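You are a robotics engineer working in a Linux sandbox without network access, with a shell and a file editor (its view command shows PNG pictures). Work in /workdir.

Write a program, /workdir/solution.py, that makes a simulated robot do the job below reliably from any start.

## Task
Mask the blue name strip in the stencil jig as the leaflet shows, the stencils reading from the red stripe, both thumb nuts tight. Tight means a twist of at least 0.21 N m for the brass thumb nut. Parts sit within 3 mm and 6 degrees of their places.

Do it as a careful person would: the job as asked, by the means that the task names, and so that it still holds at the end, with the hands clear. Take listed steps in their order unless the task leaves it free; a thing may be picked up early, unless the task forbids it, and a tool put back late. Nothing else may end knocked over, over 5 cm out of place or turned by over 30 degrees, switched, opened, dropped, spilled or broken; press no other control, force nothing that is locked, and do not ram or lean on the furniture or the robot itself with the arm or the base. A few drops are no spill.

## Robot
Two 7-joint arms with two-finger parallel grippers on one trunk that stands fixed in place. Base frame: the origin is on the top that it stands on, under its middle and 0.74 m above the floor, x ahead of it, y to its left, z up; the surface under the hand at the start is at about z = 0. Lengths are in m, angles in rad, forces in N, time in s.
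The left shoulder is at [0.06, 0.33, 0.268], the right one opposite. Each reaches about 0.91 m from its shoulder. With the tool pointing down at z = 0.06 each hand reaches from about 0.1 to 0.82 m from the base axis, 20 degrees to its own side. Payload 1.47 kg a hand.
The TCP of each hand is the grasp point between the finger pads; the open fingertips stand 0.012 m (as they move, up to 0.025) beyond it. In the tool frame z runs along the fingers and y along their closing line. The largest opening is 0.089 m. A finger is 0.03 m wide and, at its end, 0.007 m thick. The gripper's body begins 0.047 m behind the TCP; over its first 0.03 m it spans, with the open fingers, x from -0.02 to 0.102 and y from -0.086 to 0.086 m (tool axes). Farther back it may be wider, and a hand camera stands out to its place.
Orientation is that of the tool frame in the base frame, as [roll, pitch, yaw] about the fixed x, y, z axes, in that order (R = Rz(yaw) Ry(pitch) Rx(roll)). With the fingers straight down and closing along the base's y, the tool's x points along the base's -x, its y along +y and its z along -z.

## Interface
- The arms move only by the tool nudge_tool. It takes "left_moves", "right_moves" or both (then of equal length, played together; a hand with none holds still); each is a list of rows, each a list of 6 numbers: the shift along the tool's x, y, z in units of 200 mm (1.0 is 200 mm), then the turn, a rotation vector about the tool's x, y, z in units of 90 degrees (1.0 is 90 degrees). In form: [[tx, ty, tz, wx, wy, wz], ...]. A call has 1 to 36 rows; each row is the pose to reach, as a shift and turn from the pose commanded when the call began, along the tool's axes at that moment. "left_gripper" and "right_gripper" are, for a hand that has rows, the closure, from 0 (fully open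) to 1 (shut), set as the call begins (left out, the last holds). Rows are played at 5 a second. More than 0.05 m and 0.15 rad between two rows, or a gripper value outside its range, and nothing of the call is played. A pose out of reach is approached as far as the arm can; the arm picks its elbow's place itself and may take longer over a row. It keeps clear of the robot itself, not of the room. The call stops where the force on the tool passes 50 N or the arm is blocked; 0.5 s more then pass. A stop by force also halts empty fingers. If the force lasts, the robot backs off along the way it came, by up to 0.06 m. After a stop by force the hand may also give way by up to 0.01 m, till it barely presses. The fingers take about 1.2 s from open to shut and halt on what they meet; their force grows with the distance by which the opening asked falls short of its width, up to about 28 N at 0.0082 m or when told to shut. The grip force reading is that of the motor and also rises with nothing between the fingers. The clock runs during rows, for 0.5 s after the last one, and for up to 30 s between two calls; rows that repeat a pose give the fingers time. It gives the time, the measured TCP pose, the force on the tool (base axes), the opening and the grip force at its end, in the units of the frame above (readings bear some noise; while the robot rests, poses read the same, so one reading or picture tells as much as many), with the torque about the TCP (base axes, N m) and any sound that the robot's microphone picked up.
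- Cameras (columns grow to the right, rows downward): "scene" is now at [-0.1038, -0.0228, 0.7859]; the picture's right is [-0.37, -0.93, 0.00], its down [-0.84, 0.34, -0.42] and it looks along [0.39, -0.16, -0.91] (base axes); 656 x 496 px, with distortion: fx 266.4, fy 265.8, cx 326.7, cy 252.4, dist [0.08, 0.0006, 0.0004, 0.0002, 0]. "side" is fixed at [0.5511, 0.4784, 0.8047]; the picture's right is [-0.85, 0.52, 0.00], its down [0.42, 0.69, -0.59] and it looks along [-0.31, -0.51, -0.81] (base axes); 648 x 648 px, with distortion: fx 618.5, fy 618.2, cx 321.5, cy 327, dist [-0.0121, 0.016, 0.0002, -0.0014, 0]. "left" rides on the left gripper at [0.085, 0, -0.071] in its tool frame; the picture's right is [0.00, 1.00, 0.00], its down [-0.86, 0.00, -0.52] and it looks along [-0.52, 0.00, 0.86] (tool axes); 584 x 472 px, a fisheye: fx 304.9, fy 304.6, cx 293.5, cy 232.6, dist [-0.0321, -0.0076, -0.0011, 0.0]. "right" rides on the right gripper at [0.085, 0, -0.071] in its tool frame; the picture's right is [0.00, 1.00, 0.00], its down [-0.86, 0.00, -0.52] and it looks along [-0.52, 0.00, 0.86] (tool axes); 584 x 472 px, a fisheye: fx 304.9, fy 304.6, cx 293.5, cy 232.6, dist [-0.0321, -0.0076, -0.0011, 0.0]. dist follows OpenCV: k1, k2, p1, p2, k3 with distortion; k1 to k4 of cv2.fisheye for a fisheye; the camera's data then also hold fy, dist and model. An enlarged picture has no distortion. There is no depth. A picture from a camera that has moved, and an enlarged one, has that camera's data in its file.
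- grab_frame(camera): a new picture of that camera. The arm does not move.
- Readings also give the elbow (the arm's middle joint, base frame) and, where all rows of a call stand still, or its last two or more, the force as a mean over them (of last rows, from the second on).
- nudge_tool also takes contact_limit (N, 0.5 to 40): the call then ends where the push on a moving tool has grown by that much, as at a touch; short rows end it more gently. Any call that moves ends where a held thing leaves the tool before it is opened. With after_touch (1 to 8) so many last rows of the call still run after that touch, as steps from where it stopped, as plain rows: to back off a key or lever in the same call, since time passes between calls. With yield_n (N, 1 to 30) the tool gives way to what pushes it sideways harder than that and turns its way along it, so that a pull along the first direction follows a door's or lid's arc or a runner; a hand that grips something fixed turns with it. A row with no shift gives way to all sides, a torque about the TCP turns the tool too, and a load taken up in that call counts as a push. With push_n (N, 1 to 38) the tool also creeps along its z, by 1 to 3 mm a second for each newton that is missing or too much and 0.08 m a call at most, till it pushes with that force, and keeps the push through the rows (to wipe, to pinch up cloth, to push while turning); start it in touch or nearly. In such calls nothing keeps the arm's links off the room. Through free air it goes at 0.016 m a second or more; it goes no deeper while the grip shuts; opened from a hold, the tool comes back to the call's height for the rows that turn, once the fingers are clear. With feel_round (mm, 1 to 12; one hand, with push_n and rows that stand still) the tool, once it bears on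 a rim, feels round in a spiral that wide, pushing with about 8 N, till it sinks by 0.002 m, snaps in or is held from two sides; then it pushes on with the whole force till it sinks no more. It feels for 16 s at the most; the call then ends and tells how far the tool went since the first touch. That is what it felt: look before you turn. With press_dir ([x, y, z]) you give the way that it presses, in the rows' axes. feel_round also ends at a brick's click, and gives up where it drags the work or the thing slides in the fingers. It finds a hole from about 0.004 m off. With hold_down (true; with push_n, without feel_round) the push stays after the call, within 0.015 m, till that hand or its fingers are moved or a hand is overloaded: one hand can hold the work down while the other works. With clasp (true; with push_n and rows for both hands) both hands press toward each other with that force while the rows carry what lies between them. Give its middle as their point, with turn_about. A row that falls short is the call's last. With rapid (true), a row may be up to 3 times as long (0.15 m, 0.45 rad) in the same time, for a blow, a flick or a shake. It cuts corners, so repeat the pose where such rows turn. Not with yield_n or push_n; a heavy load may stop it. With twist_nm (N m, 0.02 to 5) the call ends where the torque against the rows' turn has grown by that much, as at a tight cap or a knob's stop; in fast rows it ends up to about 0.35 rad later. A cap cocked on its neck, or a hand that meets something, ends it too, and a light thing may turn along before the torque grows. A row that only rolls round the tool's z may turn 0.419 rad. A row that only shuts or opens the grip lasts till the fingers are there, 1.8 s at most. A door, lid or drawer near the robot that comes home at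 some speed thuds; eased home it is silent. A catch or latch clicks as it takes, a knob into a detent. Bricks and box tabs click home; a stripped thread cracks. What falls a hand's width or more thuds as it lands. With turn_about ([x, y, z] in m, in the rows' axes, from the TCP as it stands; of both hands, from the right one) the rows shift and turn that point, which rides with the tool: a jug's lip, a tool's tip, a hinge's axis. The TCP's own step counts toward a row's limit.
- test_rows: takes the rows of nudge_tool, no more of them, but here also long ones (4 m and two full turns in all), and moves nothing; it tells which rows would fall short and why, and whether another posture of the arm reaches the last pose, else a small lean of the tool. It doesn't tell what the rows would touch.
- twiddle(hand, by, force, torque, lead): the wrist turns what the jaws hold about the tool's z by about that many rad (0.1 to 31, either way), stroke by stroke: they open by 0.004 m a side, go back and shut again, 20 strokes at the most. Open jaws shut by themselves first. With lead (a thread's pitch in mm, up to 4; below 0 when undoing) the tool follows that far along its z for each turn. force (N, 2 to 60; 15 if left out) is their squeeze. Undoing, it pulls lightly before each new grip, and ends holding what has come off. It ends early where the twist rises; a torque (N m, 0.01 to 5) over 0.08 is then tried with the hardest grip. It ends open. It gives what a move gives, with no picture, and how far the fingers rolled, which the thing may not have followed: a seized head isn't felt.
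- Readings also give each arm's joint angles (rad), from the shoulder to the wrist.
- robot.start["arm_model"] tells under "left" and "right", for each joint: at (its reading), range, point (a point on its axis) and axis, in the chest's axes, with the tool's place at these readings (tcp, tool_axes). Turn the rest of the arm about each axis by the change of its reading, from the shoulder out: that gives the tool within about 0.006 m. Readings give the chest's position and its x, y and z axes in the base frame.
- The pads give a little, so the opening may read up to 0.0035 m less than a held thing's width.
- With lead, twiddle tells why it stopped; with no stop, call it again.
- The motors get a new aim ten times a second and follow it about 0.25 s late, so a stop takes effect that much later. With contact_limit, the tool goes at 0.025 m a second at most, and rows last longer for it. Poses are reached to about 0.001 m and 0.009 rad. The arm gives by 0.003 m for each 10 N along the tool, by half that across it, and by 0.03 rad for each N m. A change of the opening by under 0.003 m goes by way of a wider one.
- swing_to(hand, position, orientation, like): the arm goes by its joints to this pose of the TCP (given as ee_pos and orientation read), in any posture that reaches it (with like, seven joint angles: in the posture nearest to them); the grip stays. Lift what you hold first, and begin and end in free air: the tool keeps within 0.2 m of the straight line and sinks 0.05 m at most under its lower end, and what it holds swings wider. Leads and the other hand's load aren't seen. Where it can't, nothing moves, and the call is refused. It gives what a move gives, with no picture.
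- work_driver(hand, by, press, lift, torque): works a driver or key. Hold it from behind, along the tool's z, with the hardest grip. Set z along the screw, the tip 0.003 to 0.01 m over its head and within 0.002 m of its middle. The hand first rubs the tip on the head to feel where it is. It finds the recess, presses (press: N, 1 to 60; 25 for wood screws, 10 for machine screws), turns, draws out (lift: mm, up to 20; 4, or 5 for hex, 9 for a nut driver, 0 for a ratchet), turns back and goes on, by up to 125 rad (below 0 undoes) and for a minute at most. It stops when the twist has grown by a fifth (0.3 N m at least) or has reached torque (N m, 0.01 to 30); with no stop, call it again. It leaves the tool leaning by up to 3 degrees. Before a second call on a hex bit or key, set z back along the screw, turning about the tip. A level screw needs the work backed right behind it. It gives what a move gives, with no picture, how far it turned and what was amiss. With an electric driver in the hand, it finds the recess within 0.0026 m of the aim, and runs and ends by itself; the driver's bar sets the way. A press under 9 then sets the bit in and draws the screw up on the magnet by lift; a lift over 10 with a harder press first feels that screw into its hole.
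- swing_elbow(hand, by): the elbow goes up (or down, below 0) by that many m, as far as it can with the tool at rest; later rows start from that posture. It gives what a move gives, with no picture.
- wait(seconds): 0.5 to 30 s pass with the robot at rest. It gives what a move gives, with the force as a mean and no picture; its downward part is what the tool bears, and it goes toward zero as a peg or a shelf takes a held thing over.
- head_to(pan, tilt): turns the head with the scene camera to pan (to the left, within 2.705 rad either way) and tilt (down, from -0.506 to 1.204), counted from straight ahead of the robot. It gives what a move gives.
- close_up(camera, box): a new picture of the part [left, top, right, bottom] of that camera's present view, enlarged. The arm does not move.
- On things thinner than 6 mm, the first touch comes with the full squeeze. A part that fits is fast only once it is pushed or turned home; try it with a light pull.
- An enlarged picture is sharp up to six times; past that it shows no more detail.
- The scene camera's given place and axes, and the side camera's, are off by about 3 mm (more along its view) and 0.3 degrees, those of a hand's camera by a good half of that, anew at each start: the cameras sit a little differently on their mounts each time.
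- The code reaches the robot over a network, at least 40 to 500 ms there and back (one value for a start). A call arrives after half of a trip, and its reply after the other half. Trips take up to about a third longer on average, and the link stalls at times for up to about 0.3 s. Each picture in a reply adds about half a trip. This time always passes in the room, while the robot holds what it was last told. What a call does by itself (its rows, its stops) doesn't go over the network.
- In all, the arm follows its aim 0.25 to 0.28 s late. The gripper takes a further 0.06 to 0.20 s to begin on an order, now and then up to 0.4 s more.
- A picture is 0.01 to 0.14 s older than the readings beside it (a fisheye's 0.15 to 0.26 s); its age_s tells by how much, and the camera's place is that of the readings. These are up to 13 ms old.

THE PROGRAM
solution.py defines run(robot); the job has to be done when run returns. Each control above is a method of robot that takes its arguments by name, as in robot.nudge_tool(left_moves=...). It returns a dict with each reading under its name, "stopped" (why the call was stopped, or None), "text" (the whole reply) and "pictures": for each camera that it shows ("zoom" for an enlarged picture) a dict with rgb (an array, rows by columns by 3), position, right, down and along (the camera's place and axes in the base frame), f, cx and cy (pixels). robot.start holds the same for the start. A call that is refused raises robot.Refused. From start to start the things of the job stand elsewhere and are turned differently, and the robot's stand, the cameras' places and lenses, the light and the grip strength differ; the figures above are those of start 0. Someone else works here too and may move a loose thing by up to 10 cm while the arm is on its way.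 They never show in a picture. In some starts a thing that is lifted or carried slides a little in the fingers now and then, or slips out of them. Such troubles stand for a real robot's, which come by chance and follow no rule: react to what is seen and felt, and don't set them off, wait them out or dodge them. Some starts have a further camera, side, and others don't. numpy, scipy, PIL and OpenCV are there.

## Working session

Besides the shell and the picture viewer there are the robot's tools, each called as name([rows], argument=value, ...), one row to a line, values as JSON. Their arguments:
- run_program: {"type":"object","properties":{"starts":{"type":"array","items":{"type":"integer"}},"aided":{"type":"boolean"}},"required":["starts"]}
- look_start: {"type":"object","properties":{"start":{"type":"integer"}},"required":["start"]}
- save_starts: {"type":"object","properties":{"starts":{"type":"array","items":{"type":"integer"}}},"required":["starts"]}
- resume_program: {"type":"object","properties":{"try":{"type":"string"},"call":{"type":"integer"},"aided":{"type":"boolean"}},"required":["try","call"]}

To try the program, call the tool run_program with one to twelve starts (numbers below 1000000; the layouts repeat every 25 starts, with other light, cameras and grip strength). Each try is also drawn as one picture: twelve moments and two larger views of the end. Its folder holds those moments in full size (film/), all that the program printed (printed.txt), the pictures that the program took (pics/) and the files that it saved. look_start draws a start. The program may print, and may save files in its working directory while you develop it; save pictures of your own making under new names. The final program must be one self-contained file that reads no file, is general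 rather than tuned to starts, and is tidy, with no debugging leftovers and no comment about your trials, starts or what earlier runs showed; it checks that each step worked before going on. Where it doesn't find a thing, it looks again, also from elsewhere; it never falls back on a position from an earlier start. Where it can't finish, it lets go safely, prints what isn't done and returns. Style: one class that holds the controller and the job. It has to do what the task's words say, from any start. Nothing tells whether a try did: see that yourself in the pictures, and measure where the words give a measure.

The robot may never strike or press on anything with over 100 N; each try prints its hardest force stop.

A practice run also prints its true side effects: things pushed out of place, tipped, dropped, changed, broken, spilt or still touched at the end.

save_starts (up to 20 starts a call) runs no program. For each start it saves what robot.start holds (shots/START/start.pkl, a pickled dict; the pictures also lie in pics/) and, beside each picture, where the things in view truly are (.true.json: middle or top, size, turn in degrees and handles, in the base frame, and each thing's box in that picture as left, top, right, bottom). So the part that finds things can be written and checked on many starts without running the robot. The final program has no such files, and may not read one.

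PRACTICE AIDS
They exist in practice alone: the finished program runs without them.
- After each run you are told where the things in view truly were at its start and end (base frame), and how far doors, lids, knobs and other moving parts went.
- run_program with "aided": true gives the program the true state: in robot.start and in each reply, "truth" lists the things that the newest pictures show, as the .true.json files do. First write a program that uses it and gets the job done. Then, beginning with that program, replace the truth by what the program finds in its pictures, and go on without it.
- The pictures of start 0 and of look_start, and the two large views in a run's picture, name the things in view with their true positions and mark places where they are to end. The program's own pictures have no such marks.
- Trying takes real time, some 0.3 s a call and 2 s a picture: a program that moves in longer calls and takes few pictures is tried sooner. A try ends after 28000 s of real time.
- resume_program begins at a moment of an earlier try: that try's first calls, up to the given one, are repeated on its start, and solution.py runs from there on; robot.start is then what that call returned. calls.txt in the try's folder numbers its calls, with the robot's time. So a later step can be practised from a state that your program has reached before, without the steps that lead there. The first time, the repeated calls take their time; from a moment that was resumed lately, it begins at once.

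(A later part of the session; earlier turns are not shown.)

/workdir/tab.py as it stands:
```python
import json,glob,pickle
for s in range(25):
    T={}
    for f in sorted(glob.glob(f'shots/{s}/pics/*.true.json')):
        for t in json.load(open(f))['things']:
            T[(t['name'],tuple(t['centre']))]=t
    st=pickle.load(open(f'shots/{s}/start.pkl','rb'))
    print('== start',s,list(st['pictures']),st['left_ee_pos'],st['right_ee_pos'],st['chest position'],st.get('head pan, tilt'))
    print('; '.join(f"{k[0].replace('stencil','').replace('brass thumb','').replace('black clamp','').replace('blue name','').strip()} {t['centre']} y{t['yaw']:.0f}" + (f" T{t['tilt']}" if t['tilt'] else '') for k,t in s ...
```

View /workdir/v/a.png

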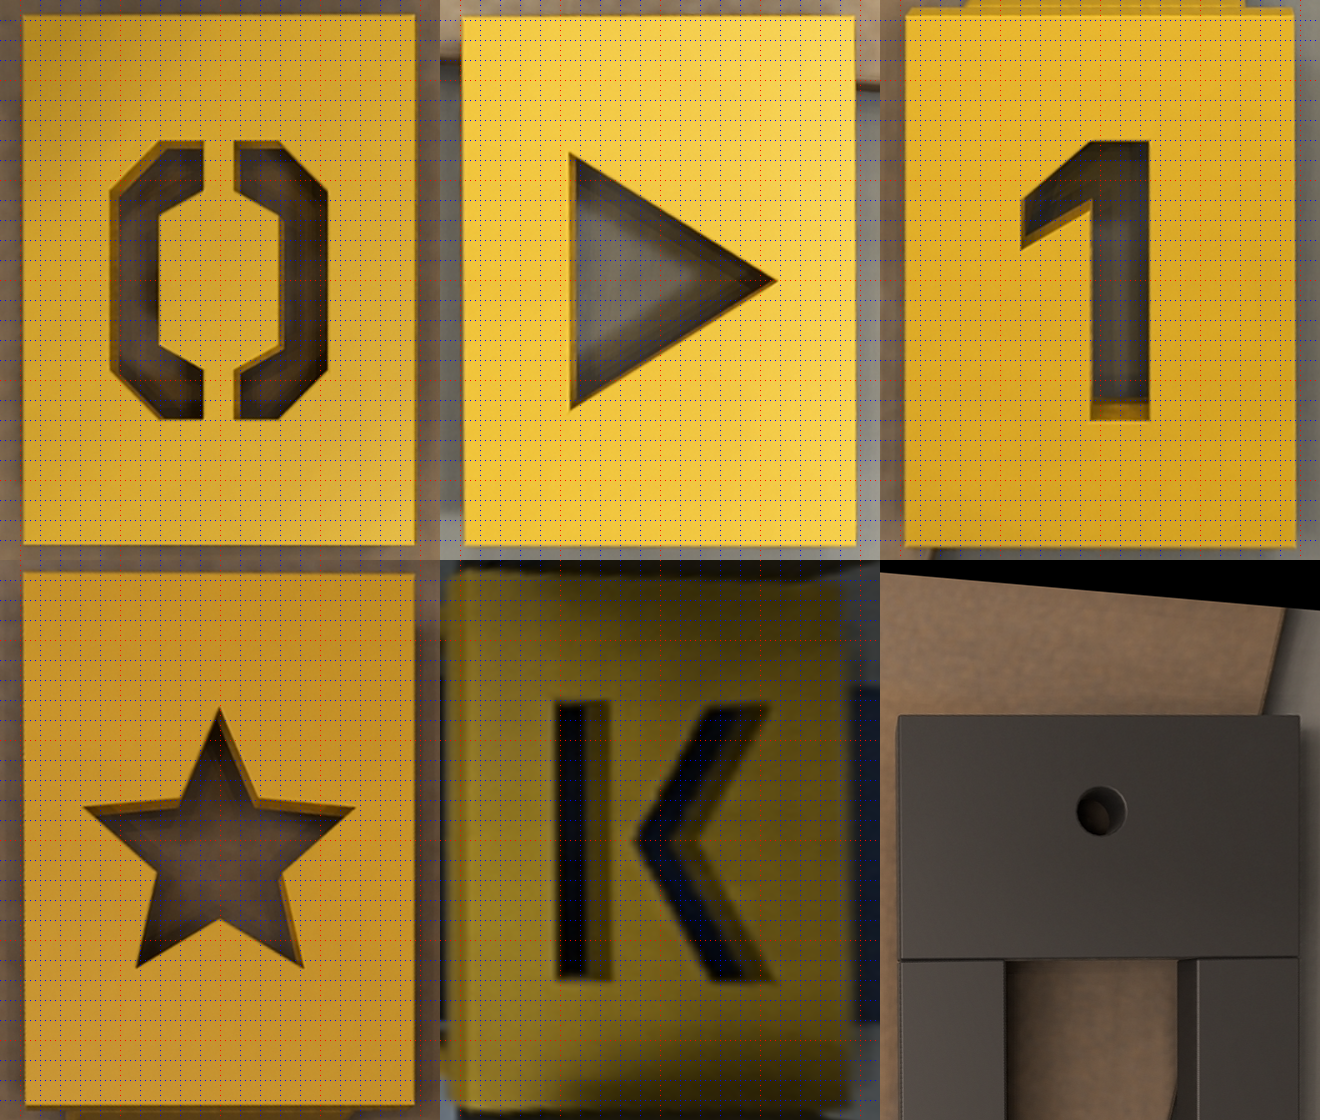

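```bash
cd /workdir && ls && cat base.py && cat helpers.py && cat cam.py
```

```text
base.py
cam.py
helpers.py
meas.py
meas2.py
mont.py
overlay.py
pics
runs
shots
solution.py
start0
tab.py
v
import numpy as np, cv2
from scipy.spatial.transform import Rotation as Rot
def down(yaw=0.0, pitch=0.0):
    return (Rot.from_euler('z',yaw)*Rot.from_euler('y',pitch)*Rot.from_matrix(np.diag([-1.,1,-1]))).as_matrix()
class B:
    def __init__(s, robot):
        s.r=robot; s.last=robot.start; s.cmd={h:s.pose(h) for h in('left','right')}
    def pose(s,h):
        return np.array(s.last[h+'_ee_pos']), Rot.from_euler('xyz',s.last[h+'_orientation']).as_matrix()
    def rows(s,h,p,R=None,step=0.045,astep=0.14):
        p0,R0=s.cmd[h]
        if R is None: R=R0
        d=R0.T@(np.array(p)-p0); w=Rot.from_matrix(R0.T@R).as_rotvec()
        n=int(max(1,np.ceil(np.linalg.norm(d)/step),np.ceil(np.linalg.norm(w)/astep)))
        return [list(np.r_[d/0.2,w/(np.pi/2)]*(k+1)/n) for k in range(n)]
    def go(s,h,p,R=None,grip=None,step=0.045,astep=0.14,**kw):
        rows=s.rows(h,p,R,step,astep)
        kw[h+'_moves']=rows
        if grip is not None: kw[h+'_gripper']=grip
        s.last=s.r.nudge_tool(**kw)
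        p0,R0=s.cmd[h]; p=np.array(p,float); R=R0 if R is None else R
        if s.last['stopped']:
            d=p-p0; p=p0+d*np.dot(s.pose(h)[0]-p0,d)/max(d@d,1e-12)
        s.cmd[h]=(p,R)
        return s.last
    def show(s,tag,h):
        l=s.last
        print(tag,'t',l['time_s'],l[h+'_ee_pos'],l[h+'_orientation'],'F',l[h+'_force'],'T',l[h+'_ft_torque'],'w',l[h+'_grip_width'],l[h+'_grip_force'],'stop',l['stopped'])
def skew(a): return np.array([[0,-a[2],a[1]],[a[2],0,-a[0]],[-a[1],a[0],0.]])
class Kin:
    def __init__(s,start,h):
        m=start['arm_model'][h]; s.at=np.array(m['at']); s.lim=np.array(m['range'])
        s.pt=np.array(m['point'])+start['chest position']; s.ax=np.array(m['axis']); s.ax/=np.linalg.norm(s.ax,axis=1)[:,None]
        s.p=np.array(m['tcp'])+start['chest position']; s.R=Rot.from_matrix(np.array(m['tool_axes']).T).as_matrix()
    def fk(s,q):
        R=np.eye(3);t=np.zeros(3);P=[];A=[]
        for i in range(7):
            P.append(R@s.pt[i]+t);A.append(R@s.ax[i])
            Ri=Rot.from_rotvec(s.ax[i]*(q[i]-s.at[i])).as_matrix()
            t=t+R@(s.pt[i]-Ri@s.pt[i]);R=R@Ri
        return R@s.p+t,R@s.R,np.array(P),np.array(A)
    def ik(s,p,R,q):
        q=np.array(q,float)
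        for _ in range(200):
            p0,R0,P,A=s.fk(q); e=np.r_[p-p0,0.3*Rot.from_matrix(R@R0.T).as_rotvec()]
            if np.linalg.norm(e)<1e-5: return q
            J=np.vstack([np.cross(A,p0-P).T,0.3*A.T]); d=J.T@np.linalg.solve(J@J.T+1e-4*np.eye(6),e)
            q=np.clip(q+d*min(1,0.3/np.abs(d).max()),s.lim[:,0],s.lim[:,1])
        return None
    def best(s,p,R):
        out=[];sg=np.sign(s.ax[0,2]); hd=np.arctan2(p[1]-s.pt[0,1],p[0]-s.pt[0,0])*sg
        for q7 in(-2.5,0,2.5):
            q=s.ik(np.array(p),R,[hd,0,0,2.2,0,1.0,q7])
            if q is not None: out.append((abs(q[2])+abs(q[4])+0.1*abs(q[6]),q))
        return min(out,key=lambda t:t[0])[1]
def run(robot):
    np.set_printoptions(precision=4,suppress=True,linewidth=150)
    b=B(robot); K={h:Kin(robot.start,h) for h in('left','right')}
    def swing(h,p,R):
        q=K[h].best(np.array(p),R)
        try:
            b.last=robot.swing_to(hand=h,position=list(p),orientation=list(Rot.from_matrix(R).as_euler('xyz')),like=list(q))
        except robot.Refused as e:
            print('refused',p,e); return
        b.cmd[h]=(np.array(p,float),R)
        print('swing',p,np.array(b.last[h+'_joint angles']),b.last['time_s'],b.last['stopped'])
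    def go(h,p,R=None,**k):
        b.go(h,p,R,**k); print('  go',np.array(p),b.last['time_s'],'err',b.pose(h)[0]-p,b.last['stopped'],b.last[h+'_force'],b.last[h+'_ft_torque'],b.last[h+'_grip_width'],b.last[h+'_grip_force'])
    def wait(h,t=1):
        b.last=robot.wait(seconds=t); print('  wait',b.pose(h)[0],b.last[h+'_orientation'],b.last[h+'_force'],b.last[h+'_ft_torque'],b.last[h+'_grip_width'],b.last[h+'_grip_force'])
    def grip(h,g):
        b.last=robot.nudge_tool(**{h+'_moves':[[0]*6]*2,h+'_gripper':g}); print('  grip',g,b.last['time_s'],b.last[h+'_grip_width'],b.last[h+'_grip_force'],b.last[h+'_force'])
    shot=lambda c:robot.grab_frame(camera=c)
    def fine(h,p,R,n=4,gain=0.8):
        p=np.array(p); b.go(h,p,R)
        for k in range(n+1):
            pm,Rm=b.pose(h); e=p-pm; w=Rot.from_matrix(R@Rm.T).as_rotvec(); print('   fine',np.round(e*1000,1),np.round(w*1000))
            if k<n: b.go(h,b.cmd[h][0]+gain*e,Rot.from_rotvec(gain*w).as_matrix()@b.cmd[h][1])
    def dz(h,z,**k): go(h,b.cmd[h][0]+[0,0,z],**k)
    def tr(name): print([ (t['centre'],t['yaw'],t['tilt']) for t in b.last['truth'] if name in t['name']])
import numpy as np, cv2, json, glob
class Cam:
    def __init__(s,d,img=None):
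        s.p=np.array(d['position'],float); R=np.array([d['right'],d['down'],d['along']],float).T
        u,_,v=np.linalg.svd(R); s.R=u@v
        s.f=d['f']; s.fy=d.get('fy',d['f']); s.cx=d['cx']; s.cy=d['cy']; s.dist=d.get('dist'); s.model=d.get('model'); s.img=img; s.d=d
    def proj(s,P):
        q=(np.asarray(P,float)-s.p)@s.R
        x,y,z=q[...,0],q[...,1],q[...,2]
        if s.model=='fisheye':
            r=np.hypot(x,y)+1e-12; t=np.arctan2(r,z); k=s.dist
            td=t*(1+k[0]*t**2+k[1]*t**4+k[2]*t**6+k[3]*t**8); a,b=x/r*td,y/r*td
        else:
            a,b=x/z,y/z
            if s.model=='radial':
                k=s.dist; r2=a*a+b*b; g=1+k[0]*r2+k[1]*r2**2+k[4]*r2**3
                a,b=a*g+2*k[2]*a*b+k[3]*(r2+2*a*a), b*g+k[2]*(r2+2*b*b)+2*k[3]*a*b
        return np.stack([s.f*a+s.cx,s.fy*b+s.cy],-1)
    def ray(s,uv):
        uv=np.asarray(uv,float); a=(uv[...,0]-s.cx)/s.f; b=(uv[...,1]-s.cy)/s.fy
        if s.model=='fisheye':
            td=np.hypot(a,b)+1e-12; t=td.copy(); k=s.dist
            for _ in range(10): t=td/(1+k[0]*t**2+k[1]*t**4+k[2]*t**6)
            d=np.stack([a/td*np.sin(t),b/td*np.sin(t),np.cos(t)],-1)
        else:
            if s.model=='radial':
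                k=s.dist;a0,b0=a,b
                for _ in range(20):
                    r2=a*a+b*b; g=1+k[0]*r2+k[1]*r2**2; a,b=a0/g,b0/g
            d=np.stack([a,b,np.ones_like(a)],-1); d/=np.linalg.norm(d,axis=-1,keepdims=True)
        return d@s.R.T
    def hit(s,uv,z):
        d=s.ray(uv); return s.p+d*((z-s.p[2])/d[...,2])[...,None]
    def plane(s,o,u,v,w,h,res):
        a,b=np.meshgrid((np.arange(w)-w/2+.5)*res,(np.arange(h)-h/2+.5)*res)
        uv=s.proj(np.array(o)+a[...,None]*np.array(u)+b[...,None]*np.array(v)).astype(np.float32)
        return cv2.remap(s.img,uv[...,0],uv[...,1],cv2.INTER_CUBIC)
def load(stem):
    return Cam(json.load(open(stem+'.json')),cv2.imread(stem+'.png'))
def truth(s):
    T={}
    for f in sorted(glob.glob(f'/workdir/shots/{s%25}/pics/*.true.json')):
        for t in json.load(open(f))['things']: T[(t['name'],tuple(t['centre']))]=t
    return list(T.values())
```

```bash
cd /workdir && python3 tab.py | head -150
```

```text
== start 0 ['scene', 'right', 'left', 'side'] [0.3851, 0.0706, 0.3365] [0.3882, -0.2517, 0.3363] [0.0001, -0.0001, 0.268] [-0.384, 1.134]
arrow [0.319, 0.231, 0.015] y-176 T11; frame [0.262, -0.531, 0.019] y-168 T14; strip [0.202, -0.16, 0.019] y-90; nut [0.076, -0.158, 0.009] y-121; nut [0.319, -0.36, 0.018] y97; letter [0.108, 0.22, 0.01] y41; one [0.434, 0.219, 0.015] y106 T11; star [0.423, -0.128, 0.019] y-71; jig [0.322, -0.16, 0.036] y-90; leaflet [0.586, -0.16, 0.142] y-90; work board [0.422, -0.16, 0.009] y-90; zero [0.182, 0.087, 0.019] y-117; zero [0.405, 0.108, 0.019] y36
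== start 1 ['scene', 'right', 'left', 'side'] [0.4102, 0.3488, 0.2916] [0.3898, -0.036, 0.3069] [0.0002, 0.0001, 0.268] [-0.086, 1.07]
arrow [0.315, 0.374, 0.015] y62 T11; frame [0.389, -0.38, 0.021] y-174 T16; strip [0.219, -0.001, 0.019] y-109; nut [0.267, -0.192, 0.018] y-3; nut [0.425, -0.271, 0.018] y125; letter [0.483, 0.256, 0.019] y110; one [0.2, 0.212, 0.015] y111 T11; star [0.463, 0.345, 0.019] y152; jig [0.372, -0.01, 0.036] y-90; leaflet [0.636, -0.01, 0.142] y-90; work board [0.472, -0.01, 0.009] y-90; zero [0.19, 0.306, 0.015] y-77 T11; zero [0.288, 0.219, 0.019] y104
== start 2 ['scene', 'right', 'left', 'side'] [0.3354, 0.2025, 0.3569] [0.4344, -0.1593, 0.2869] [-0.0001, -0.0001, 0.2679] None
arrow [0.481, -0.168, 0.019] y-67; frame [0.393, -0.52, 0.015] y144 T3; strip [0.124, -0.079, 0.01] y-88; nut [0.153, -0.249, 0.009] y-176; nut [0.467, -0.306, 0.018] y-111; letter [0.104, 0.1, 0.01] y-15; one [0.195, 0.209, 0.015] y12 T11; star [0.37, 0.275, 0.015] y-58 T11; jig [0.372, -0.11, 0.036] y-90; leaflet [0.636, -0.11, 0.142] y-90; work board [0.472, -0.11, 0.009] y-90; zero [0.476, 0.275, 0.015] y118 T11; zero [0.487, 0.084, 0.019] y122
== start 3 ['scene', 'right', 'left', 'side'] [0.4186, 0.3316, 0.3029] [0.4816, -0.1202, 0.2725] [-0.0001, -0.0002, 0.2678] None
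arrow [0.478, 0.327, 0.019] y48; frame [0.401, -0.412, 0.013] y-77 T3; strip [0.252, -0.01, 0.019] y-90; nut [0.166, -0.138, 0.009] y-154; nut [0.17, -0.238, 0.009] y158; letter [0.34, 0.35, 0.015] y160 T11; one [0.528, 0.248, 0.019] y-39; star [0.247, 0.251, 0.019] y-5; jig [0.372, -0.01, 0.036] y-90; leaflet [0.636, -0.01, 0.142] y-90; work board [0.472, -0.01, 0.009] y-90; zero [0.092, 0.161, 0.01] y7; zero [0.127, 0.011, 0.01] y78
== start 4 ['scene', 'right', 'left', 'side'] [0.384, -0.0764, 0.3205] [0.0686, -0.7304, 0.3131] [-0.0001, 0.0001, 0.2681] None
arrow [0.025, -0.449, 0.01] y-39; frame [0.341, -0.901, 0.022] y-179; strip [0.111, -0.627, 0.016] y178 T3; nut [0.191, -0.795, 0.018] y175; nut [0.417, -0.565, 0.018] y-156; letter [0.11, -0.476, 0.01] y137; one [0.178, -0.218, 0.019] y-179; star [0.362, -0.266, 0.019] y21; jig [0.322, -0.56, 0.036] y-90; zero [0.206, -0.522, 0.019] y-176; zero [0.215, -0.377, 0.019] y-80
== start 5 ['scene', 'right', 'left', 'side'] [0.3832, 0.0808, 0.3272] [0.3755, -0.27, 0.3178] [0.0, 0.0, 0.268] None
arrow [0.507, 0.249, 0.019] y-60; frame [0.392, -0.425, 0.022] y0; strip [0.193, -0.182, 0.017] y106 T8; nut [0.446, -0.515, 0.009] y42; nut [0.475, -0.302, 0.018] y-158; letter [0.402, 0.172, 0.019] y61; one [0.209, 0.068, 0.015] y-79 T11; star [0.183, 0.23, 0.015] y109 T11; jig [0.372, -0.11, 0.036] y-90; leaflet [0.636, -0.11, 0.142] y-90; work board [0.472, -0.11, 0.009] y-90; zero [0.306, 0.222, 0.019] y-122; zero [0.49, 0.009, 0.019] y155
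== start 6 ['scene', 'right', 'left', 'side'] [0.3926, 0.2456, 0.3204] [0.4583, -0.065, 0.2571] [-0.0, -0.0001, 0.2678] None
arrow [0.084, 0.184, 0.01] y94; frame [0.296, -0.453, 0.013] y85 T3; strip [0.156, 0.009, 0.018] y125 T6; nut [0.141, -0.148, 0.015] y-85 T90; nut [0.405, -0.397, 0.018] y-35; letter [0.447, 0.19, 0.019] y107; one [0.372, 0.247, 0.019] y17; star [0.286, 0.349, 0.01] y-100; jig [0.322, -0.06, 0.036] y-90; leaflet [0.586, -0.06, 0.142] y-90; work board [0.422, -0.06, 0.009] y-90; zero [0.211, 0.272, 0.019] y-128; zero [0.414, 0.361, 0.01] y-113
== start 7 ['scene', 'right', 'left', 'side'] [0.405, 0.2242, 0.3125] [0.3591, -0.1562, 0.3528] [0.0, 0.0001, 0.268] None
arrow [0.531, 0.252, 0.019] y86; frame [0.239, -0.433, 0.02] y-1 T5; strip [0.252, -0.11, 0.019] y-90; nut [0.135, -0.198, 0.009] y-113; nut [0.477, -0.03, 0.018] y16; letter [0.462, 0.17, 0.019] y-14; one [0.197, 0.166, 0.015] y143 T11; star [0.366, 0.275, 0.015] y120 T11; jig [0.372, -0.11, 0.036] y-90; leaflet [0.636, -0.11, 0.142] y-90; work board [0.472, -0.11, 0.009] y-90; zero [0.452, 0.253, 0.015] y-4 T11; zero [0.468, 0.044, 0.019] y171
== start 8 ['scene', 'right', 'left', 'side'] [0.3515, 0.1723, 0.3397] [0.361, -0.1518, 0.3356] [0.0002, 0.0, 0.2678] [-0.213, 1.108]
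arrow [0.469, 0.02, 0.019] y-23; frame [0.409, -0.507, 0.013] y-108 T3; strip [0.188, -0.101, 0.016] y70 T7; nut [0.258, -0.265, 0.018] y142; nut [0.463, -0.113, 0.018] y-108; letter [0.547, 0.153, 0.019] y-117; one [0.406, 0.334, 0.01] y-13; star [0.466, 0.192, 0.019] y-95; jig [0.372, -0.11, 0.036] y-90; leaflet [0.636, -0.11, 0.142] y-90; work board [0.472, -0.11, 0.009] y-90; zero [0.136, 0.097, 0.01] y31; zero [0.317, 0.316, 0.01] y119
== start 9 ['scene', 'right', 'left', 'side'] [0.3531, 0.5257, 0.2478] [0.4607, 0.0448, 0.2695] [-0.0001, 0.0002, 0.2679] None
arrow [0.35, 0.273, 0.019] y-132; frame [0.342, -0.275, 0.022] y0; strip [0.202, 0.04, 0.019] y-90; nut [0.087, -0.052, 0.009] y167; nut [0.455, -0.073, 0.018] y-91; letter [0.469, 0.312, 0.019] y108; one [0.445, 0.429, 0.017] y89 T73; star [0.342, 0.459, 0.01] y-89; jig [0.322, 0.04, 0.036] y-90; leaflet [0.586, 0.04, 0.142] y-90; work board [0.422, 0.04, 0.009] y-90; zero [0.141, 0.206, 0.015] y-38 T11; zero [0.357, 0.369, 0.019] y-87
== start 10 ['scene', 'right', 'left', 'side'] [0.4411, 0.2787, 0.2604] [0.3693, -0.1299, 0.3025] [-0.0001, -0.0001, 0.268] None
arrow [0.332, 0.371, 0.015] y67 T11; frame [0.392, -0.325, 0.022] y0; strip [0.268, -0.013, 0.019] y93; nut [0.362, -0.244, 0.018] y97; nut [0.502, -0.154, 0.018] y113; letter [0.473, 0.188, 0.019] y-54; one [0.177, -0.063, 0.01] y138; star [0.27, 0.267, 0.019] y179; jig [0.372, -0.01, 0.036] y-90; leaflet [0.636, -0.01, 0.142] y-90; work board [0.472, -0.01, 0.009] y-90; zero [0.355, 0.221, 0.019] y-58; zero [0.544, 0.27, 0.019] y-34
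== start 11 ['scene', 'right', 'left', 'side'] [0.3472, 0.3853, 0.3286] [0.4617, -0.0319, 0.2824] [0.0, 0.0001, 0.2679] None
arrow [0.19, 0.041, 0.014] y179 T19; frame [0.335, -0.336, 0.02] y168 T2; strip [0.252, -0.01, 0.019] y-90; nut [0.126, -0.096, 0.009] y-21; nut [0.24, -0.183, 0.018] y-25; letter [0.484, 0.038, 0.019] y-122; one [0.489, 0.292, 0.019] y-64; star [0.266, 0.37, 0.015] y-76 T11; jig [0.372, -0.01, 0.036] y-90; leaflet [0.636, -0.01, 0.142] y-90; work board [0.472, -0.01, 0.009] y-90; zero [0.082, 0.089, 0.01] y-62; zero [0.35, 0.383, 0.015] y151 T11
== start 12 ['scene', 'right', 'left', 'side'] [0.41, 0.4775, 0.2849] [0.4626, 0.0136, 0.3547] [0.0002, 0.0001, 0.2679] None
arrow [0.226, 0.458, 0.01] y22; frame [0.353, -0.337, 0.016] y-14 T6; strip [0.233, 0.117, 0.019] y-74; nut [0.265, -0.052, 0.018] y-47; nut [0.486, -0.074, 0.018] y42; letter [0.412, 0.427, 0.015] y106 T26; one [0.487, 0.404, 0.015] y0 T11; star [0.335, 0.426, 0.015] y-169 T11; jig [0.372, 0.04, 0.036] y-90; leaflet [0.636, 0.04, 0.142] y-90; work board [0.472, 0.04, 0.009] y-90; zero [0.217, 0.328, 0.019] y144; zero [0.41, 0.328, 0.019] y-45
== start 13 ['scene', 'right', 'left', 'side'] [0.3303, 0.21, 0.3525] [0.4306, -0.1702, 0.2587] [-0.0001, 0.0002, 0.2682] None
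arrow [0.044, 0.213, 0.01] y175; frame [0.338, -0.451, 0.016] y-12 T5; strip [0.168, -0.026, 0.019] y-118; nut [0.141, -0.27, 0.015] y-85 T90; nut [0.457, -0.292, 0.018] y-67; letter [0.175, 0.147, 0.019] y-4; one [0.428, 0.221, 0.019] y101; star [0.431, 0.097, 0.019] y12; jig [0.322, -0.06, 0.036] y-90; leaflet [0.586, -0.06, 0.142] y-90; work board [0.422, -0.06, 0.009] y-90; zero [0.283, 0.211, 0.019] y57; zero [0.325, 0.301, 0.019] y-80
== start 14 ['scene', 'right', 'left', 'side'] [0.416, 0.2027, 0.2619] [0.4405, -0.1415, 0.2844] [-0.0001, -0.0002, 0.268] None
arrow [0.144, 0.201, 0.01] y-127; frame [0.417, -0.46, 0.019] y25 T2; strip [0.216, -0.086, 0.019] y95; nut [0.221, -0.304, 0.018] y-13; nut [0.484, -0.148, 0.018] y-123; letter [0.403, 0.337, 0.01] y39; one [0.197, 0.108, 0.015] y-78 T11; star [0.436, 0.161, 0.019] y-107; jig [0.372, -0.11, 0.036] y-90; leaflet [0.636, -0.11, 0.142] y-90; work board [0.472, -0.11, 0.009] y-90; zero [0.356, 0.214, 0.019] y-131; zero [0.536, 0.166, 0.019] y-44
== start 15 ['scene', 'right', 'left', 'side'] [0.4262, 0.1806, 0.293] [0.4166, -0.2016, 0.3191] [-0.0001, 0.0001, 0.2681] None
arrow [0.377, 0.178, 0.019] y-73; frame [0.337, -0.455, 0.019] y8 T8; strip [0.252, -0.11, 0.019] y-90; nut [0.21, -0.279, 0.018] y125; nut [0.36, -0.322, 0.018] y120; letter [0.189, -0.009, 0.015] y-27 T11; one [0.486, 0.088, 0.019] y-62; star [0.202, 0.222, 0.015] y-75 T11; jig [0.372, -0.11, 0.036] y-90; leaflet [0.636, -0.11, 0.142] y-90; work board [0.472, -0.11, 0.009] y-90; zero [0.412, 0.286, 0.015] y-21 T11; zero [0.495, -0.024, 0.019] y-178
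== start 16 ['scene', 'right', 'left', 'side'] [0.3345, 0.3201, 0.3572] [0.4627, -0.01, 0.2585] [-0.0001, 0.0, 0.2679] None
arrow [0.325, 0.268, 0.019] y86; frame [0.417, -0.354, 0.022] y-174; strip [0.185, 0.054, 0.016] y-111 T6; nut [0.092, -0.206, 0.009] y27; nut [0.284, -0.199, 0.018] y-157; letter [0.47, 0.125, 0.019] y100; one [0.404, 0.342, 0.019] y-61; star [0.531, 0.343, 0.019] y81; jig [0.372, -0.01, 0.036] y-90; leaflet [0.636, -0.01, 0.142] y-90; work board [0.472, -0.01, 0.009] y-90; zero [0.07, 0.172, 0.01] y144; zero [0.315, 0.336, 0.019] y-48
== start 17 ['scene', 'right', 'left', 'side'] [0.3897, -0.0387, 0.286] [0.0684, -0.7304, 0.3264] [-0.0001, 0.0002, 0.2679] None
arrow [0.351, 0.056, 0.015] y-138 T11; frame [0.277, -0.617, 0.022] y-3 T3; strip [0.23, -0.234, 0.019] y108; nut [0.209, -0.409, 0.018] y75; nut [0.268, -0.426, 0.018] y-64; letter [0.495, -0.28, 0.019] y-21; one [0.203, 0.048, 0.015] y-89 T11; star [0.461, 0.038, 0.019] y-104; jig [0.372, -0.31, 0.036] y-90; leaflet [0.636, -0.31, 0.142] y-90; work board [0.472, -0.31, 0.009] y-90; zero [0.045, -0.148, 0.01] y79; zero [0.524, -0.054, 0.019] y45
== start 18 ['scene', 'right', 'left', 'side'] [0.3638, 0.4003, 0.3476] [0.4616, 0.0337, 0.3401] [-0.0002, 0.0002, 0.2681] None
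arrow [0.477, -0.074, 0.019] y-175; frame [0.459, -0.381, 0.017] y-164 T10; strip [0.177, 0.057, 0.016] y-58 T5; nut [0.132, -0.136, 0.009] y53; nut [0.212, -0.192, 0.018] y-176; letter [0.468, 0.375, 0.015] y-62 T11; one [0.216, 0.322, 0.019] y175; star [0.3, 0.32, 0.019] y-34; jig [0.372, -0.01, 0.036] y-90; leaflet [0.636, -0.01, 0.142] y-90; work board [0.472, -0.01, 0.009] y-90; zero [0.345, 0.213, 0.019] y-52; zero [0.482, 0.064, 0.019] y152
== start 19 ['scene', 'right', 'left', 'side'] [0.3664, 0.1385, 0.326] [0.3708, -0.1259, 0.3143] [-0.0001, 0.0, 0.2679] [-0.099, 1.077]
arrow [0.516, 0.196, 0.019] y-170; frame [0.392, -0.425, 0.022] y0; strip [0.252, -0.11, 0.019] y-90; nut [0.238, -0.27, 0.018] y98; nut [0.508, -0.202, 0.018] y80; letter [0.47, 0.032, 0.019] y4; one [0.186, 0.19, 0.015] y116 T11; star [0.415, 0.25, 0.015] y14 T11; jig [0.372, -0.11, 0.036] y-90; leaflet [0.636, -0.11, 0.142] y-90; work board [0.472, -0.11, 0.009] y-90; zero [0.278, 0.278, 0.015] y55 T11; zero [0.485, 0.114, 0.019] y-114
== start 20 ['scene', 'right', 'left', 'side'] [0.4517, 0.1003, 0.2685] [0.4317, -0.2703, 0.3181] [-0.0, -0.0001, 0.2679] None
arrow [0.418, 0.286, 0.01] y28; frame [0.224, -0.478, 0.022] y-172 T3; strip [0.178, -0.093, 0.019] y98; nut [0.328, -0.366, 0.018] y-16; nut [0.424, -0.29, 0.018] y47; letter [0.482, 0.119, 0.019] y49; one [0.271, 0.071, 0.019] y3; star [0.353, 0.174, 0.019] y-144; jig [0.322, -0.16, 0.036] y-90; leaflet [0.586, -0.16, 0.142] y-90; work board [0.422, -0.16, 0.009] y-90; zero [0.134, 0.155, 0.014] y25 T22; zero [0.361, 0.072, 0.019] y34
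== start 21 ['scene', 'right', 'left', 'side'] [0.4256, 0.1815, 0.2696] [0.373, -0.1197, 0.3034] [0.0, -0.0, 0.2681] None
arrow [0.486, -0.175, 0.019] y151; frame [0.372, -0.455, 0.017] y-46 T4; strip [0.197, -0.071, 0.016] y-89 T17; nut [0.161, -0.315, 0.009] y-160; nut [0.495, -0.056, 0.018] y-42; letter [0.126, 0.015, 0.01] y78; one [0.333, 0.256, 0.019] y-93; star [0.432, 0.175, 0.019] y-24; jig [0.372, -0.11, 0.036] y-90; leaflet [0.636, -0.11, 0.142] y-90; work board [0.472, -0.11, 0.009] y-90; zero [0.073, 0.142, 0.01] y-156; zero [0.184, 0.27, 0.01] y-46
== start 22 ['scene', 'right', 'left', 'side'] [0.4162, 0.4874, 0.3186] [0.4629, 0.0104, 0.3223] [-0.0001, 0.0, 0.2679] None
arrow [0.206, 0.219, 0.015] y-88 T11; frame [0.331, -0.322, 0.02] y179 T2; strip [0.229, -0.024, 0.019] y-88; nut [0.137, -0.01, 0.009] y113; nut [0.477, -0.177, 0.018] y-116; letter [0.348, 0.341, 0.019] y156; one [0.216, 0.332, 0.015] y-59 T11; star [0.383, 0.43, 0.01] y-103; jig [0.372, -0.01, 0.036] y-90; leaflet [0.636, -0.01, 0.142] y-90; work board [0.472, -0.01, 0.009] y-90; zero [0.21, 0.151, 0.015] y92 T11; zero [0.434, 0.329, 0.019] y12
== start 23 ['scene', 'right', 'left', 'side'] [0.3823, 0.2606, 0.341] [0.665, -0.33, 0.216] [-0.0001, 0.0001, 0.268] None
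arrow [0.181, 0.213, 0.015] y60 T11; frame [0.313, -0.331, 0.02] y174 T2; strip [0.234, -0.01, 0.019] y-114; nut [0.122, -0.11, 0.009] y2; nut [0.33, -0.231, 0.018] y-68; letter [0.488, 0.203, 0.019] y-173; one [0.397, 0.299, 0.019] y-170; star [0.475, 0.099, 0.019] y144; jig [0.372, -0.01, 0.036] y-90; leaflet [0.636, -0.01, 0.142] y-90; work board [0.472, -0.01, 0.009] y-90; zero [0.215, 0.302, 0.015] y90 T11; zero [0.391, 0.415, 0.01] y-99
== start 24 ['scene', 'right', 'left', 'side'] [0.484, 0.0955, 0.3139] [0.3947, -0.2418, 0.2927] [-0.0001, -0.0002, 0.2679] None
arrow [0.201, 0.082, 0.019] y-142; frame [0.269, -0.463, 0.02] y14 T2; strip [0.202, -0.16, 0.019] y-90; nut [0.053, -0.189, 0.009] y-89; nut [0.114, -0.23, 0.009] y175; letter [0.343, 0.279, 0.01] y-159; one [0.093, -0.037, 0.01] y171; star [0.047, 0.178, 0.01] y137; jig [0.322, -0.16, 0.036] y-90; leaflet [0.586, -0.16, 0.142] y-90; work board [0.422, -0.16, 0.009] y-90; zero [0.178, 0.211, 0.015] y-102 T11; zero [0.406, 0.072, 0.019] y-61
```

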